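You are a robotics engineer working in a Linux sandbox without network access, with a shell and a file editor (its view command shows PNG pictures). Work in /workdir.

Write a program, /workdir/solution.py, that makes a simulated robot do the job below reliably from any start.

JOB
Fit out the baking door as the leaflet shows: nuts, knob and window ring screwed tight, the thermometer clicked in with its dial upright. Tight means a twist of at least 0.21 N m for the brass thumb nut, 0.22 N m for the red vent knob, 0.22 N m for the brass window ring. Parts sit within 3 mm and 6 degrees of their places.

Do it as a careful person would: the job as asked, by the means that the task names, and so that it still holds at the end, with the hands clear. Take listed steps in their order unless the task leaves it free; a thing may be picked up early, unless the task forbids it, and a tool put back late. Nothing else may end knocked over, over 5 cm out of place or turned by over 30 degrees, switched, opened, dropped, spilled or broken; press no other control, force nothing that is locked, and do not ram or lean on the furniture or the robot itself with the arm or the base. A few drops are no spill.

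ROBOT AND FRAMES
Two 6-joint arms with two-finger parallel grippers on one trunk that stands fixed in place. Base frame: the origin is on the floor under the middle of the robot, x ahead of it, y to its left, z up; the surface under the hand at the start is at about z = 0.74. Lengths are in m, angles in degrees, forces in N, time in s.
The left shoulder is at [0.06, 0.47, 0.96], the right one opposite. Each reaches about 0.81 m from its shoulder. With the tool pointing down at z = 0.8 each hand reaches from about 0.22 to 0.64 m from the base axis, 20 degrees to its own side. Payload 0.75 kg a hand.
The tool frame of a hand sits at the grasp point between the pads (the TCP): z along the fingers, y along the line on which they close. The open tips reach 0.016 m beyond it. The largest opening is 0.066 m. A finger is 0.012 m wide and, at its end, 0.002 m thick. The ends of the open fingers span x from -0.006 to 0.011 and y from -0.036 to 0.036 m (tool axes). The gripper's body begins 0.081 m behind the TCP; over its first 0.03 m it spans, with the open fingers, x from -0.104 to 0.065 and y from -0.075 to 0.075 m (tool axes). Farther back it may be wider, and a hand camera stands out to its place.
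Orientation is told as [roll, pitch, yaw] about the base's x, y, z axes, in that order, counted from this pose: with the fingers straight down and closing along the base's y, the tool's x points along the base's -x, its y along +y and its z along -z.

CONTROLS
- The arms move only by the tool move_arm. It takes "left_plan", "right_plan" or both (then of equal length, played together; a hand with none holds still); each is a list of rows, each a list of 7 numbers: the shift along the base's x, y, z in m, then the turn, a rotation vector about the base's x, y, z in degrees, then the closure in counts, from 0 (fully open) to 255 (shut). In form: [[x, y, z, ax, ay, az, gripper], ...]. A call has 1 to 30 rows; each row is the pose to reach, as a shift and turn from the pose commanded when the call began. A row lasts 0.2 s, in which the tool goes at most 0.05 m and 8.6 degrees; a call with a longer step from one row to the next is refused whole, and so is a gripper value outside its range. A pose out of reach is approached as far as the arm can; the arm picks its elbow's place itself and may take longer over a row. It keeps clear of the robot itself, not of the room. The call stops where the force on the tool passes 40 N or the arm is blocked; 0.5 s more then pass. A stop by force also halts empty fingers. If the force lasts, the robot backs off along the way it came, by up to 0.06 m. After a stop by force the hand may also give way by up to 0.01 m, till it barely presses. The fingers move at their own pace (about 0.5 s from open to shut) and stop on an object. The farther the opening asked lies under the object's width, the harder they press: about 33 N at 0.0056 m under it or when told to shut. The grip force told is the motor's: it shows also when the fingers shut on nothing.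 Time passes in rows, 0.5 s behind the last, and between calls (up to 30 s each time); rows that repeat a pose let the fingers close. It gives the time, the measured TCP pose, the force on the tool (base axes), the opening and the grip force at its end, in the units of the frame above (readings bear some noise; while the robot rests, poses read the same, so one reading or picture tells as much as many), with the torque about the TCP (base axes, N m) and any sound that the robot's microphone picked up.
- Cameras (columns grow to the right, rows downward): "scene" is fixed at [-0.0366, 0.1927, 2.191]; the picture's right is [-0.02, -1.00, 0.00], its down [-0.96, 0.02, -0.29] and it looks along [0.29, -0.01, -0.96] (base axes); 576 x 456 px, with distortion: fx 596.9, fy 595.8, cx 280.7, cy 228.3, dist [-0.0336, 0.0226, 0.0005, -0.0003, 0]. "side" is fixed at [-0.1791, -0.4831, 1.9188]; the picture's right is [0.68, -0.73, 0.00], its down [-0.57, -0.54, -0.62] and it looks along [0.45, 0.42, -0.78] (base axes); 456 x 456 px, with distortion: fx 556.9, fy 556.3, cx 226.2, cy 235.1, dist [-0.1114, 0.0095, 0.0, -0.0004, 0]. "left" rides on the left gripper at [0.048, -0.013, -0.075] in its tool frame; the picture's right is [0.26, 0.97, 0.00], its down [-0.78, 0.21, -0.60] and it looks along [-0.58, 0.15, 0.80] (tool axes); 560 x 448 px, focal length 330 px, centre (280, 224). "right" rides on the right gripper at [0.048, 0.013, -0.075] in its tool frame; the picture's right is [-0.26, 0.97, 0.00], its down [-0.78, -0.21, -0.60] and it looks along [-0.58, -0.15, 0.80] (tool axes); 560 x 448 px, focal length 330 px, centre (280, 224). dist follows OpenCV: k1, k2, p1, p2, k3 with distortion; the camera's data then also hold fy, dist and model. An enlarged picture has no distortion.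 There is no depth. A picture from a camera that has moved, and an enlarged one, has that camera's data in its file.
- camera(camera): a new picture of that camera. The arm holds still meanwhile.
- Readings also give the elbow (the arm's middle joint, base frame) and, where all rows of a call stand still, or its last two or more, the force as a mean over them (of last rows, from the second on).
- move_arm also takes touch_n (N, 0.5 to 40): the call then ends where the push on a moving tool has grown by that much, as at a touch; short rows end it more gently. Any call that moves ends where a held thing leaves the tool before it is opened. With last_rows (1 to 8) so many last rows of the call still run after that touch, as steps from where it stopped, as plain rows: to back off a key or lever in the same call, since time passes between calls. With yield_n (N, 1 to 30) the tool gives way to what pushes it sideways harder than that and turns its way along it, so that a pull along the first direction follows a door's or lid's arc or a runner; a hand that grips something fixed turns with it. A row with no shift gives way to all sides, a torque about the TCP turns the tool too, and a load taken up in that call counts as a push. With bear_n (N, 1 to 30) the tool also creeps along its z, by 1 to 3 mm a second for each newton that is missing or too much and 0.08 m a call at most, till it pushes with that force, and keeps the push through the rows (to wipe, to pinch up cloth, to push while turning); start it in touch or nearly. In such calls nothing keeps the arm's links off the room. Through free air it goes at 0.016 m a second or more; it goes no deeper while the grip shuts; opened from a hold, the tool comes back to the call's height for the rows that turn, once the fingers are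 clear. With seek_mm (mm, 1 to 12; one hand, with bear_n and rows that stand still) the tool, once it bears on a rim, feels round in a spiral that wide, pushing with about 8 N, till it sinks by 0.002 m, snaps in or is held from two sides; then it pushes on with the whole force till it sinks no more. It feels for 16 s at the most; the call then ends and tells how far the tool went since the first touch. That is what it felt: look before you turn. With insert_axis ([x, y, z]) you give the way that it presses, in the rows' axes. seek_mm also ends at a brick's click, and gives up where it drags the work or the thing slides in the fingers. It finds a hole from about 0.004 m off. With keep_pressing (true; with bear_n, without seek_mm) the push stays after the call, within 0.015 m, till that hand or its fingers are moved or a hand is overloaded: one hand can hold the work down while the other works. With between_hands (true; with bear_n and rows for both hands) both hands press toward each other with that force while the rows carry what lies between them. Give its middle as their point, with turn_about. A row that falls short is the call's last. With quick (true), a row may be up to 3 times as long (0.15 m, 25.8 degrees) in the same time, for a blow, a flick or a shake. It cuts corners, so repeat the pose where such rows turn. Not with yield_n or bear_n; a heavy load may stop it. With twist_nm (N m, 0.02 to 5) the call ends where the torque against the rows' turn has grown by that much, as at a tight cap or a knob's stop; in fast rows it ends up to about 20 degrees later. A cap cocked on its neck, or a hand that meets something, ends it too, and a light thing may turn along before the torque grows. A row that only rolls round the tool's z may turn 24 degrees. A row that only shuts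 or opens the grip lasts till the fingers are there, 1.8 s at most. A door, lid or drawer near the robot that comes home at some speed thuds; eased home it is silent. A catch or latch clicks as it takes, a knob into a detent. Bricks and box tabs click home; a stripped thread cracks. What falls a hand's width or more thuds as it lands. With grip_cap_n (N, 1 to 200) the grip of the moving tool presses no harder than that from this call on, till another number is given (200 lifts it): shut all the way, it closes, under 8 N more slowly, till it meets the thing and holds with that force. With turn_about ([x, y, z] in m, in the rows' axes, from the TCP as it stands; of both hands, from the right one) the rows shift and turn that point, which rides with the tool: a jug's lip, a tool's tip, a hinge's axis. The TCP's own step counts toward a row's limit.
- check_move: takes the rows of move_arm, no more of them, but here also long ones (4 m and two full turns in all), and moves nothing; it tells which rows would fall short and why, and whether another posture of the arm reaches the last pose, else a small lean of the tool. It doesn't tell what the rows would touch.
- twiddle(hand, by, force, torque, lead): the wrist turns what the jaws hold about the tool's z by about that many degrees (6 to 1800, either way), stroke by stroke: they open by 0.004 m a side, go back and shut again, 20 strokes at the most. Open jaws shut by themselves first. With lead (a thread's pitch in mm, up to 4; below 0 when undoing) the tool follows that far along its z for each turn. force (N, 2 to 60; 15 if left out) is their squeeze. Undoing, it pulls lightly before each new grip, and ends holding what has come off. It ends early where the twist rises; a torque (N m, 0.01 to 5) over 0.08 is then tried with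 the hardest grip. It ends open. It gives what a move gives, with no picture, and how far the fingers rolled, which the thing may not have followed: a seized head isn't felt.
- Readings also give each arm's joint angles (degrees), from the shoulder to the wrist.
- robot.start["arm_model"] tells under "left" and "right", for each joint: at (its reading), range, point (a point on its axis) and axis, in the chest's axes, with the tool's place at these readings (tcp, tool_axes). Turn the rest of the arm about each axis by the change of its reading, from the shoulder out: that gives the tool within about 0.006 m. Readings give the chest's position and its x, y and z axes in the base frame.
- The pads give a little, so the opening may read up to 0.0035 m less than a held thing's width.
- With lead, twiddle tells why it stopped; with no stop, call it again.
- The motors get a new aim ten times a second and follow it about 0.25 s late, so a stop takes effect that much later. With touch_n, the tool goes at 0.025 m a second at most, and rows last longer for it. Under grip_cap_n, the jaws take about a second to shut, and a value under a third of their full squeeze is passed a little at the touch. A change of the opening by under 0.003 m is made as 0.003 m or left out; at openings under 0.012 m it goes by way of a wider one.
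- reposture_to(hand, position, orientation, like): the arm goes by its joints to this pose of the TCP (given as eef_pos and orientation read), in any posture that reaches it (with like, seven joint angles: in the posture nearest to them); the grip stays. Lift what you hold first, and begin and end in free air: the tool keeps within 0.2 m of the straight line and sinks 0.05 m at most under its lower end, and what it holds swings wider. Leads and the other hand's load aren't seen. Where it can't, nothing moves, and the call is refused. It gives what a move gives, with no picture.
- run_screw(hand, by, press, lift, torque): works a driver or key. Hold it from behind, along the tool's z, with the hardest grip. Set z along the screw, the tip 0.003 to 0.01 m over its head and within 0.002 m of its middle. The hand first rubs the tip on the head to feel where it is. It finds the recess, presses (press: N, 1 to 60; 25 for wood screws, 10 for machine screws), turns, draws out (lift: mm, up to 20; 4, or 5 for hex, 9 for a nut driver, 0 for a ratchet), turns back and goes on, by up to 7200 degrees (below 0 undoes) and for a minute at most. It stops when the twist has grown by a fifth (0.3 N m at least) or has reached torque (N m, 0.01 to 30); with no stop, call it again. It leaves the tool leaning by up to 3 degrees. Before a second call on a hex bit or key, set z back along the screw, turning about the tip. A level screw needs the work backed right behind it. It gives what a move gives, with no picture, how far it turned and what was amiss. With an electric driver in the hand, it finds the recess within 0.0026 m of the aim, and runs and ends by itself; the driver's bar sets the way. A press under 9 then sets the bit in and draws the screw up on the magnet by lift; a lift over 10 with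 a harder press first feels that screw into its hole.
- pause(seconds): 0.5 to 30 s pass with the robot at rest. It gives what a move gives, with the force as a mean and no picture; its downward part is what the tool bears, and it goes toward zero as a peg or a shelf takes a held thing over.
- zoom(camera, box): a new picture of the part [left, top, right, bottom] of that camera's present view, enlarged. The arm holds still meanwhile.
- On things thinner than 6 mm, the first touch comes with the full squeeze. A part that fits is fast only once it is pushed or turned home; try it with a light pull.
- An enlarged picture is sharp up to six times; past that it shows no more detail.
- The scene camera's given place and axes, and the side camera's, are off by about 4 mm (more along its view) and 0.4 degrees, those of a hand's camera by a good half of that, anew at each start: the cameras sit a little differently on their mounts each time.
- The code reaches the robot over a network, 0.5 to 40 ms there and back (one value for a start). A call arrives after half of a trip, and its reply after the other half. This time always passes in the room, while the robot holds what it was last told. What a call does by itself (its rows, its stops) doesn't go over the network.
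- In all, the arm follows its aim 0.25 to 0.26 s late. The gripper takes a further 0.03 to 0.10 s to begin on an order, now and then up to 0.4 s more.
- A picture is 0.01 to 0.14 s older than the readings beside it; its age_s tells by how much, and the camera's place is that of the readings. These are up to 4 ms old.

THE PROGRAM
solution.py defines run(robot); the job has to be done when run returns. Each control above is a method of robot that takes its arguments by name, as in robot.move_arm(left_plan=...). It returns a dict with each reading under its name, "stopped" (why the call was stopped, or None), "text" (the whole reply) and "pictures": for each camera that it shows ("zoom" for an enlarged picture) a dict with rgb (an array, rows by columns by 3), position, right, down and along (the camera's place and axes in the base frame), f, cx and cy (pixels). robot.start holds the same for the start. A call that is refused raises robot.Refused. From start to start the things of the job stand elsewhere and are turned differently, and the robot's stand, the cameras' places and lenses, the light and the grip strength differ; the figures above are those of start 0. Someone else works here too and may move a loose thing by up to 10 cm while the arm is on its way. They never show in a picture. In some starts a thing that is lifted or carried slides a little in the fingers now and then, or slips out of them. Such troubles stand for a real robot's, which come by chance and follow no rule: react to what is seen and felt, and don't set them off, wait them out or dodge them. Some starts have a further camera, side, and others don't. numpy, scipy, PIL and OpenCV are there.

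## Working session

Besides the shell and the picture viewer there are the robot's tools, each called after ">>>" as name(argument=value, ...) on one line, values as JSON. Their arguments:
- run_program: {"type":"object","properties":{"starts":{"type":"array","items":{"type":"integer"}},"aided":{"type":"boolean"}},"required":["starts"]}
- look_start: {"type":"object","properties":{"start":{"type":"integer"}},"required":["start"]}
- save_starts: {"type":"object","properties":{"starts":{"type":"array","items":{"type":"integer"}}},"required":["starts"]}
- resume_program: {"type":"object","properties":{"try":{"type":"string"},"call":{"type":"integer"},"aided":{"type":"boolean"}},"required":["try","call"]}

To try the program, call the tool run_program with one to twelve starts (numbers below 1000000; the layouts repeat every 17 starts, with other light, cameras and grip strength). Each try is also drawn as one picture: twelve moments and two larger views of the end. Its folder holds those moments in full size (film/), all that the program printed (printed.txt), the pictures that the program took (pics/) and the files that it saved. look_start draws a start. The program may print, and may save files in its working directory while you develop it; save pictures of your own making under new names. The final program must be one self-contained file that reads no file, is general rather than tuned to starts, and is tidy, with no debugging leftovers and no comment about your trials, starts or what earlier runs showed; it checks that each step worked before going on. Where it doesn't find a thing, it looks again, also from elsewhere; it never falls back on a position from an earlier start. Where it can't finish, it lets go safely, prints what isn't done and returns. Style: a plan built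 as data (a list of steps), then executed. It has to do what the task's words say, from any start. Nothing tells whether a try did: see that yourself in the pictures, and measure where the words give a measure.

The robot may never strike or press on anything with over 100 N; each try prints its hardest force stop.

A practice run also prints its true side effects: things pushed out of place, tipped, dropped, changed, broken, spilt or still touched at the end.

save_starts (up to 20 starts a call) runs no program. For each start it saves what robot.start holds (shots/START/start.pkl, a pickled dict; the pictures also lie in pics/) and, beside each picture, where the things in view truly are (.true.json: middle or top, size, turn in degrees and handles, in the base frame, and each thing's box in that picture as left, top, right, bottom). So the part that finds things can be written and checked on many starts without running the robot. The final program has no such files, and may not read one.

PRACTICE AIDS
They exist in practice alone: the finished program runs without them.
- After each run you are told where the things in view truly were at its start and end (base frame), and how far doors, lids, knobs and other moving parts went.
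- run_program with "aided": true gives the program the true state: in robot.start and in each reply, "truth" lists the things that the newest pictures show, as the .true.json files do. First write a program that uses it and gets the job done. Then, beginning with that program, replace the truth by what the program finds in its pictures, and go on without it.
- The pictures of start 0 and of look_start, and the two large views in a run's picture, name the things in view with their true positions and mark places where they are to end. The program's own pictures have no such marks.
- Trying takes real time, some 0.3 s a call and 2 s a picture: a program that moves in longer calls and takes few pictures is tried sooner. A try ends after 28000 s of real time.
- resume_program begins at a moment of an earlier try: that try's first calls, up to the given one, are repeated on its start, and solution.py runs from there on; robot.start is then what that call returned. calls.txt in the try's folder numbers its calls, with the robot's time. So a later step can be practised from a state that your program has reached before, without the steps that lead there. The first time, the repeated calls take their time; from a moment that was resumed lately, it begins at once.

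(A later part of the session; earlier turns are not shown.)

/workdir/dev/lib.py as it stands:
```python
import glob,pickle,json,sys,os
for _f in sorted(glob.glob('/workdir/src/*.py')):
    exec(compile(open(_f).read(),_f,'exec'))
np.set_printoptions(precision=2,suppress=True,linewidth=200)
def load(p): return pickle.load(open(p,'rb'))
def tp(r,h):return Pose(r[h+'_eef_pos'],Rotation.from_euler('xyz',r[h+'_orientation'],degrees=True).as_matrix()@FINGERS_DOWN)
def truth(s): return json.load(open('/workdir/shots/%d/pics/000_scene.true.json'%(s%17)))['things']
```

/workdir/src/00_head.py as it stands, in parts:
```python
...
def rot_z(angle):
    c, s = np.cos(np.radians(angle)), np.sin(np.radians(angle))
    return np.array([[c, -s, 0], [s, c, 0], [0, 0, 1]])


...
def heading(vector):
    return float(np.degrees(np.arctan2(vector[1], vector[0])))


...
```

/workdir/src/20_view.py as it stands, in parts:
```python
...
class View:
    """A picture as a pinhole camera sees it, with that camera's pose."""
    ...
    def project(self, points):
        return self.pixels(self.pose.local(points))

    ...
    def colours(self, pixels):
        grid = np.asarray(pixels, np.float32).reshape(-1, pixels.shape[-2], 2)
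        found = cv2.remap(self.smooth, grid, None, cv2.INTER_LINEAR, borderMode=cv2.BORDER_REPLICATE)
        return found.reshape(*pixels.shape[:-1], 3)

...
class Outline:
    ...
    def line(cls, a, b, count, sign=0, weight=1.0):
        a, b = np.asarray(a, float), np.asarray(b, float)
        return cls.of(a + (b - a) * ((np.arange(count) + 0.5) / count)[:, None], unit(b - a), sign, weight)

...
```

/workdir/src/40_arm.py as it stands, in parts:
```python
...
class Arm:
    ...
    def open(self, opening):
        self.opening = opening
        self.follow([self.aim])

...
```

View /tmp/m1.png

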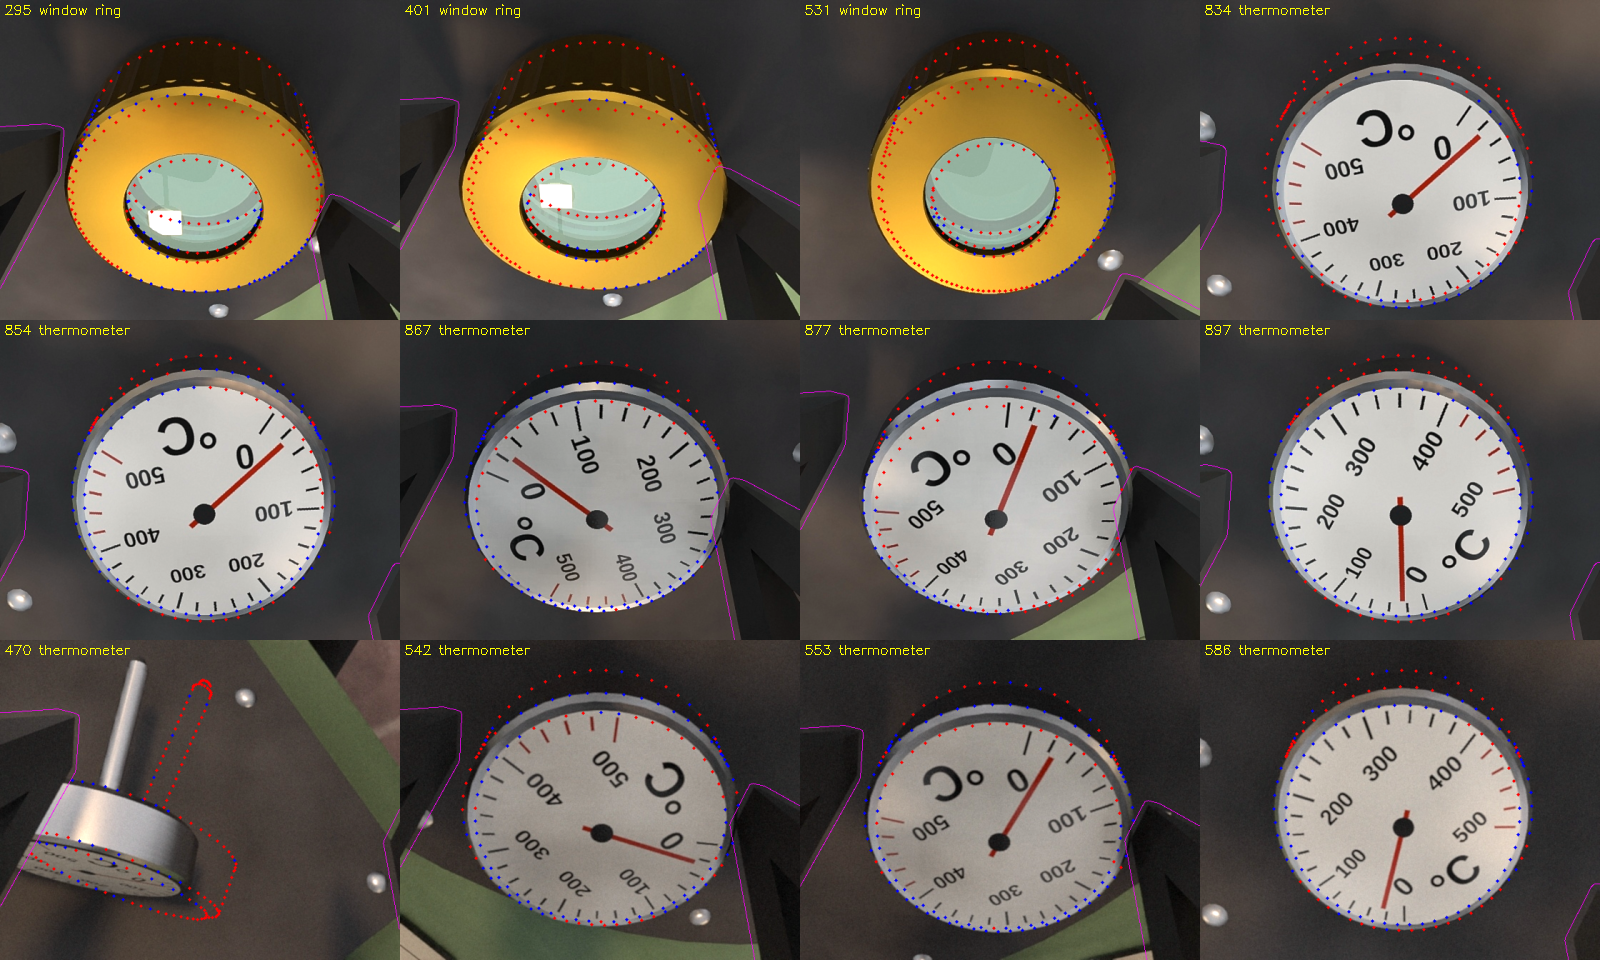

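```bash
cd /workdir && export OMP_NUM_THREADS=1 && cat >> dev/lib.py <<'E'

def recview(e):
    rgb=cv2.imdecode(np.frombuffer(e['png'],np.uint8),1); R=e['R']
    v=View(dict(rgb=rgb,f=e['f'],cx=e['c'][0]+.5,cy=e['c'][1]+.5,position=e['p'],right=R[:,0],down=R[:,1],along=R[:,2]))
    v.free=np.unpackbits(e['free'])[:rgb.shape[0]*rgb.shape[1]].reshape(rgb.shape[:2]).copy(); return v
E
cat > dev/f3.py <<'E'
exec(open('/workdir/dev/lib.py').read())
import re
ims=[]
for run in ('013_start5','013_start3'):
    T={int(m[0]):float(m[1]) for m in re.findall(r'\[(\d+) \d+\] locate sight_seated thermometer.*\]\), (-?[\d.]+), ',open(f'runs/{run}/dev.txt').read())}
    for e in load(f'runs/{run}/rec.pkl'):
        if e['tag']!='thermometer' or e.get('how')!='sight_seated': continue
        v=recview(e); c=e['gp']+.065*UP; N=151; cell=.2*MM
        g=np.mgrid[-N:N+1,-N:N+1]; pts=c+np.stack([g[1],g[0],0*g[0]],-1)*cell
        im=v.colours(v.project(pts)); grey=im.max(2)*0+im[...,1]
        dark=np.clip(1-grey/cv2.morphologyEx(grey,cv2.MORPH_CLOSE,np.ones((11,11))),0,1).astype(np.float32)
        red=np.log(2*(im[...,0]+2)/(im[...,1]+im[...,2]+4)); red=(red-np.median(red[100:200,100:200])>.3)&(np.hypot(*g)*cell<.025)
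        n,lab,st,ce=cv2.connectedComponentsWithStats(red.astype(np.uint8)); k=1+st[1:,4].argmax(); P=np.argwhere(lab==k)[:,::-1]-N
        al=np.linalg.eigh(np.cov(P.T))[1][:,1]; nd=heading(al*np.sign(al@P.mean(0)))
        sc=[]
        for a in nd-121.5+np.arange(-15,15.1,.5):
            t=np.zeros((251,251),np.uint8)
            for j in range(26):
                d=rot_z(a-135+10.8*j)[:2,0]
                cv2.line(t,np.int32(8*(125+d*(18.5 if j%5==0 else 20.5)*5)),np.int32(8*(125+d*22.6*5)),255,2,cv2.LINE_AA,3)
            sc.append((cv2.matchTemplate(dark,t.astype(np.float32),cv2.TM_CCOEFF_NORMED).max(),a))
        s,a=max(sc)
        print(run,e['n'],'needle-true %.1f ticks-true %.1f needle-ticks %.1f score %.2f next %.2f'%((nd-T[e['n']])%360,(a-T[e['n']])%360,nd-a,s,max(x for x,b in sc if abs(b-a)>5)),st[k,4])
        M=cv2.getRotationMatrix2D((N,N),a+90,1); ims.append(cv2.warpAffine(im,M,(2*N+1,2*N+1))[:,::-1].astype(np.uint8))
cv2.imwrite('/tmp/m1.png',np.vstack([np.hstack(ims[1:5]),np.hstack(ims[8:12])])[...,::-1])
E
python3 dev/f3.py
```

```text
013_start5 828 needle-true 211.2 ticks-true 88.7 needle-ticks 122.5 score 0.23 next 0.17 499
013_start5 834 needle-true 210.8 ticks-true 89.3 needle-ticks 121.5 score 0.30 next 0.25 546
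013_start5 854 needle-true 210.9 ticks-true 89.9 needle-ticks 121.0 score 0.29 next 0.25 557
013_start5 867 needle-true 210.8 ticks-true 89.8 needle-ticks 121.0 score 0.31 next 0.24 518
013_start5 877 needle-true 211.6 ticks-true 90.1 needle-ticks 121.5 score 0.26 next 0.20 510
013_start5 897 needle-true 211.3 ticks-true 89.8 needle-ticks 121.5 score 0.34 next 0.28 541
013_start5 909 needle-true 211.1 ticks-true 89.6 needle-ticks 121.5 score 0.23 next 0.19 537
013_start3 519 needle-true 211.0 ticks-true 89.5 needle-ticks 121.5 score 0.24 next 0.21 461
013_start3 525 needle-true 211.6 ticks-true 90.1 needle-ticks 121.5 score 0.29 next 0.24 532
013_start3 542 needle-true 211.6 ticks-true 90.1 needle-ticks 121.5 score 0.31 next 0.25 470
013_start3 553 needle-true 211.7 ticks-true 90.2 needle-ticks 121.5 score 0.26 next 0.21 503
013_start3 562 needle-true 211.2 ticks-true 89.7 needle-ticks 121.5 score 0.25 next 0.19 514
013_start3 586 needle-true 211.6 ticks-true 90.1 needle-ticks 121.5 score 0.34 next 0.27 458
013_start3 600 needle-true 211.0 ticks-true 89.5 needle-ticks 121.5 score 0.23 next 0.19 498
013_start3 628 needle-true 211.8 ticks-true 90.3 needle-ticks 121.5 score 0.29 next 0.24 512
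013_start3 642 needle-true 211.4 ticks-true 89.9 needle-ticks 121.5 score 0.23 next 0.19 491
```

View /tmp/m1.png

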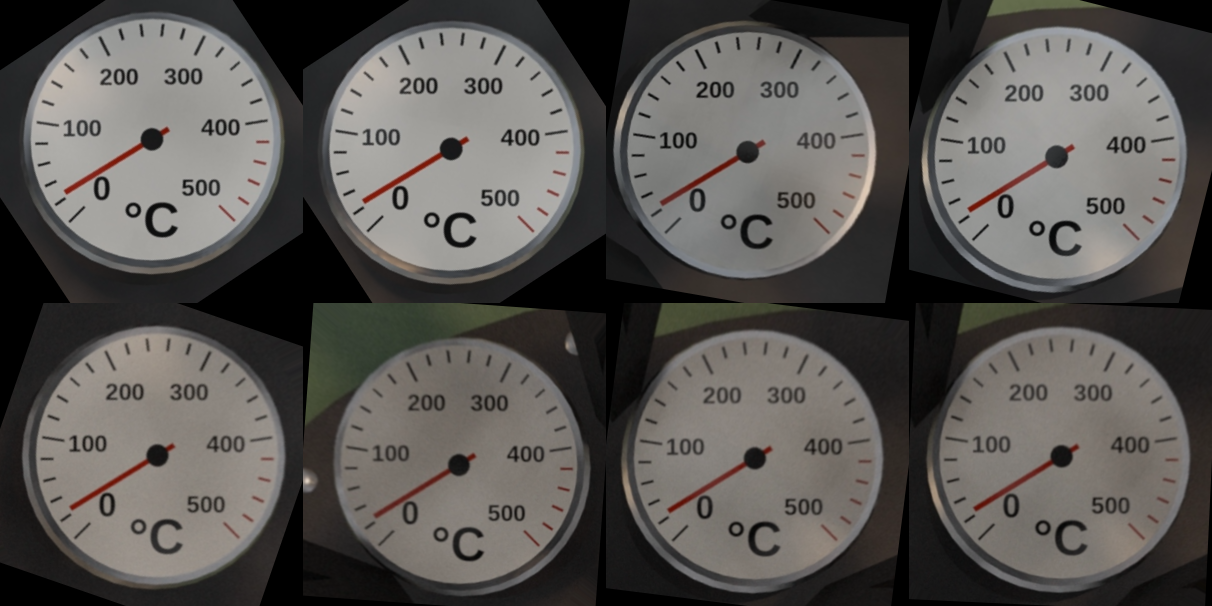

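```bash
cd /workdir && sed -n '/===== fit vent disc 0/,$p' runs/013_start1/dev.txt | cut -c1-210 | head -50;  grep -h "lowered\|seated\|=====\|TROUB" runs/013_start1/dev.txt runs/013_start2/dev.txt runs/013_start7/dev.txt | grep -v "locate\|seated .* thumb nut\|seated vent knob\|seated window\|calib\|surv\|screw\|TROUB" | cut -c1-110
```

```text
[578 967] ===== fit vent disc 0 real 4118
[578 967] take vent disc left 285 16 0 [335.1  -96.36 740.  ] tilt 0
[580 983]   swing l 1 q [-63.  51.  43.  -3.  70.   3.] miss [  0.24   6.74 -13.48   2.2   -0.33   0.51]
[581 984]   glide l z 813.2 miss [  0.14   4.88 -11.64   1.67  -0.37   0.21] w 65.8
[582 984] locate sight_loose vent disc share 0.24 n 51 sc 0.59 d [ -6.6  -14.46  -0.27  -0.    -0.01  13.96] tilt 0.0 T [(array([-107., -304.,    9.]), 96.0, 0)]
[582 984] TROUBLE the vent disc is not where it was
[582 984] ===== fit vent disc 1 real 4158
[585 988]   glide l z 884.6 miss [  0.43   8.08 -14.91   1.93  -0.36   0.22] w 65.8
[589 999]   swing l 1 q [78. -0. 94. -1. 86. -2.] miss [ -0.76   5.02 -12.73  -1.08   1.37  -0.12]
[597 999] take vent disc left 270 24 0 [ 298.32 -137.92  740.  ] tilt 0
[599 1015]   swing l 1 q [-66.  51.  43. -11.  63.  20.] miss [ -1.94   7.52 -14.25   1.95  -0.53   0.5 ]
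[600 1016]   glide l z 812.9 miss [ -1.47   4.25 -11.96   1.41  -0.57   0.94] w 65.8
[601 1016] locate sight_loose vent disc share 0.92 n 153 sc 0.44 d [ 0.49 -0.29 -0.2  -0.01 -0.09 -0.03] tilt 0.1 T [(array([-110., -307.,    9.]), 96.0, 0)]
[602 1018]   glide l z 780.7 miss [-0.77  3.39 -8.18  1.12 -0.79  0.37] w 41.8
[604 1022]   settle [ 0.41 -0.41 -0.7 ] [ 1.32 -0.84  0.42] q [-65.  58.  53. -13.  47.  24.]
[605 1024]   slide [  0.2   -0.2  -18.72] went [  0.04   1.6  -20.69   0.3    0.04  -0.01] F [-1.7  3.9  2.4]
[606 1025]   shut (200,) w 36.6 32.6 went [ 0.1 -0.1 -0.3  0.  -0.   0. ]
[606 1025] TROUBLE the fingers did not close on the vent disc
[606 1025] ===== fit vent disc 2 real 4263
[609 1029]   glide l z 884.8 miss [ -3.29   6.37 -14.59   1.67  -0.81   0.29] w 50.7
[613 1040]   swing l 1 q [78. -0. 94. -1. 86. -2.] miss [ -0.87   4.01 -13.53  -1.11   1.17  -0.12]
[621 1040] take vent disc left 270 24 0 [ 297.56 -140.92  740.  ] tilt 0
[623 1055]   swing l 1 q [-66.  52.  42. -11.  64.  20.] miss [ -1.18   6.25 -13.91   1.76  -0.76   0.37]
[624 1057]   glide l z 812.9 miss [-0.91  3.77 -9.54  1.32 -0.69  0.67] w 65.8
[625 1057] locate sight_loose vent disc share 0.93 n 158 sc 0.46 d [ 0.08  0.28 -0.68  0.   -0.13  0.14] tilt 0.1 T [(array([-111., -310.,    9.]), 96.0, 0)]
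[626 1059]   glide l z 780.2 miss [ -0.85   5.08 -11.53   1.54  -0.86   0.47] w 39.7
[627 1060]   glide l z 780.2 miss [-0.64  3.87 -9.73  1.34 -0.89  0.37] w 39.7
[629 1064]   settle [-0.56  0.08 -0.25] [ 1.3  -0.7   0.49] q [-66.  59.  52. -13.  48.  24.]
[630 1065]   slide [ -0.28   0.04 -18.28] went [ -0.15   1.6  -20.3    0.29   0.12  -0.04] F [-3.5  8.2  5.4]
[631 1066]   shut (200,) w 36.6 33.4 went [ 0.12 -0.18  0.09 -0.22  0.15 -0.08]
[631 1066] TROUBLE the fingers did not close on the vent disc
[52 131] ===== fit left spacer 0 real 302
[77 170] lowered -0.1 miss [ 0.01 -0.21  0.06] [ 0.04 -0.2   0.47]
[81 174] seated left spacer True 0.2
[81 174] ===== fit right spacer 0 real 421
[105 206] lowered -0.2 miss [-0.76  0.62  0.16] [0.38 0.23 0.12]
[109 209] seated right spacer True 0.3
[109 209] ===== fit handle bar 0 real 524
[133 243] lowered -1.0 miss [ 1.78 -0.56  0.97] [-0.03  0.05  0.06]
[137 247] seated handle bar True -0.6
[137 247] ===== fit left thumb nut 0 real 643
[155 274] lowered 7.9 miss [-0.32  0.19 -7.94] [-0.03  0.11 -0.21]
[367 612] ===== fit right thumb nut 0 real 2413
[387 652] lowered 8.2 miss [-0.07  0.14 -8.19] [ 0.8   0.16 -0.05]
[578 967] ===== fit vent disc 0 real 4118
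[582 984] ===== fit vent disc 1 real 4158
[606 1025] ===== fit vent disc 2 real 4263
[47 120] ===== fit left spacer 0 real 266
[72 163] lowered 0.5 miss [-1.28 -0.3  -0.49] [-0.05  0.39 -0.48]
[76 167] seated left spacer True 2.2
[76 167] ===== fit right spacer 0 real 394
[103 211] lowered -0.0 miss [-0.98  0.41  0.04] [ 0.52  0.25 -0.96]
[107 214] seated right spacer True -0.9
[107 214] ===== fit handle bar 0 real 537
[130 248] lowered 0.1 miss [-0.43  0.15 -0.09] [-0.16  0.03 -0.22]
[134 252] seated handle bar True 0.3
[134 252] ===== fit left thumb nut 0 real 639
[153 280] lowered 7.6 miss [-0.4   0.49 -7.6 ] [0.3  0.08 0.24]
[336 574] ===== fit right thumb nut 0 real 2042
[361 622] lowered 8.0 miss [-0.41  0.99 -8.  ] [ 1.41  0.44 -0.28]
[542 941] ===== clear_for  0 real 3900
[47 119] ===== fit vent disc 0 real 254
[71 159] lowered -0.2 miss [ 0.43 -0.22  0.2 ] [ 0.22 -0.1  -0.22]
[75 162] seated vent disc True 0.1
[75 162] ===== fit collar 0 real 372
[98 196] lowered -0.4 miss [0.93 0.5  0.44] [ 0.28 -0.7  -0.17]
[102 200] seated collar False -0.4
[102 200] ===== fit vent knob 0 real 490
[125 236] lowered 8.4 miss [-0.   -0.29 -8.4 ] [-0.06  0.24  0.05]
[236 421] ===== fit sight glass 0 real 1390
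[255 452] lowered 1.7 miss [-0.42 -0.54 -1.71] [-0.19 -0.02  0.47]
[259 456] seated sight glass True -0.3
[259 456] ===== fit bush 0 real 1515
[282 492] lowered 1.6 miss [ 0.08 -0.97 -1.56] [-0.03  0.12 -0.05]
[286 496] seated bush True -0.0
[286 496] ===== fit window ring 0 real 1698
[307 527] lowered 5.0 miss [-0.47  0.38 -4.95] [0.04 0.08 0.07]
```

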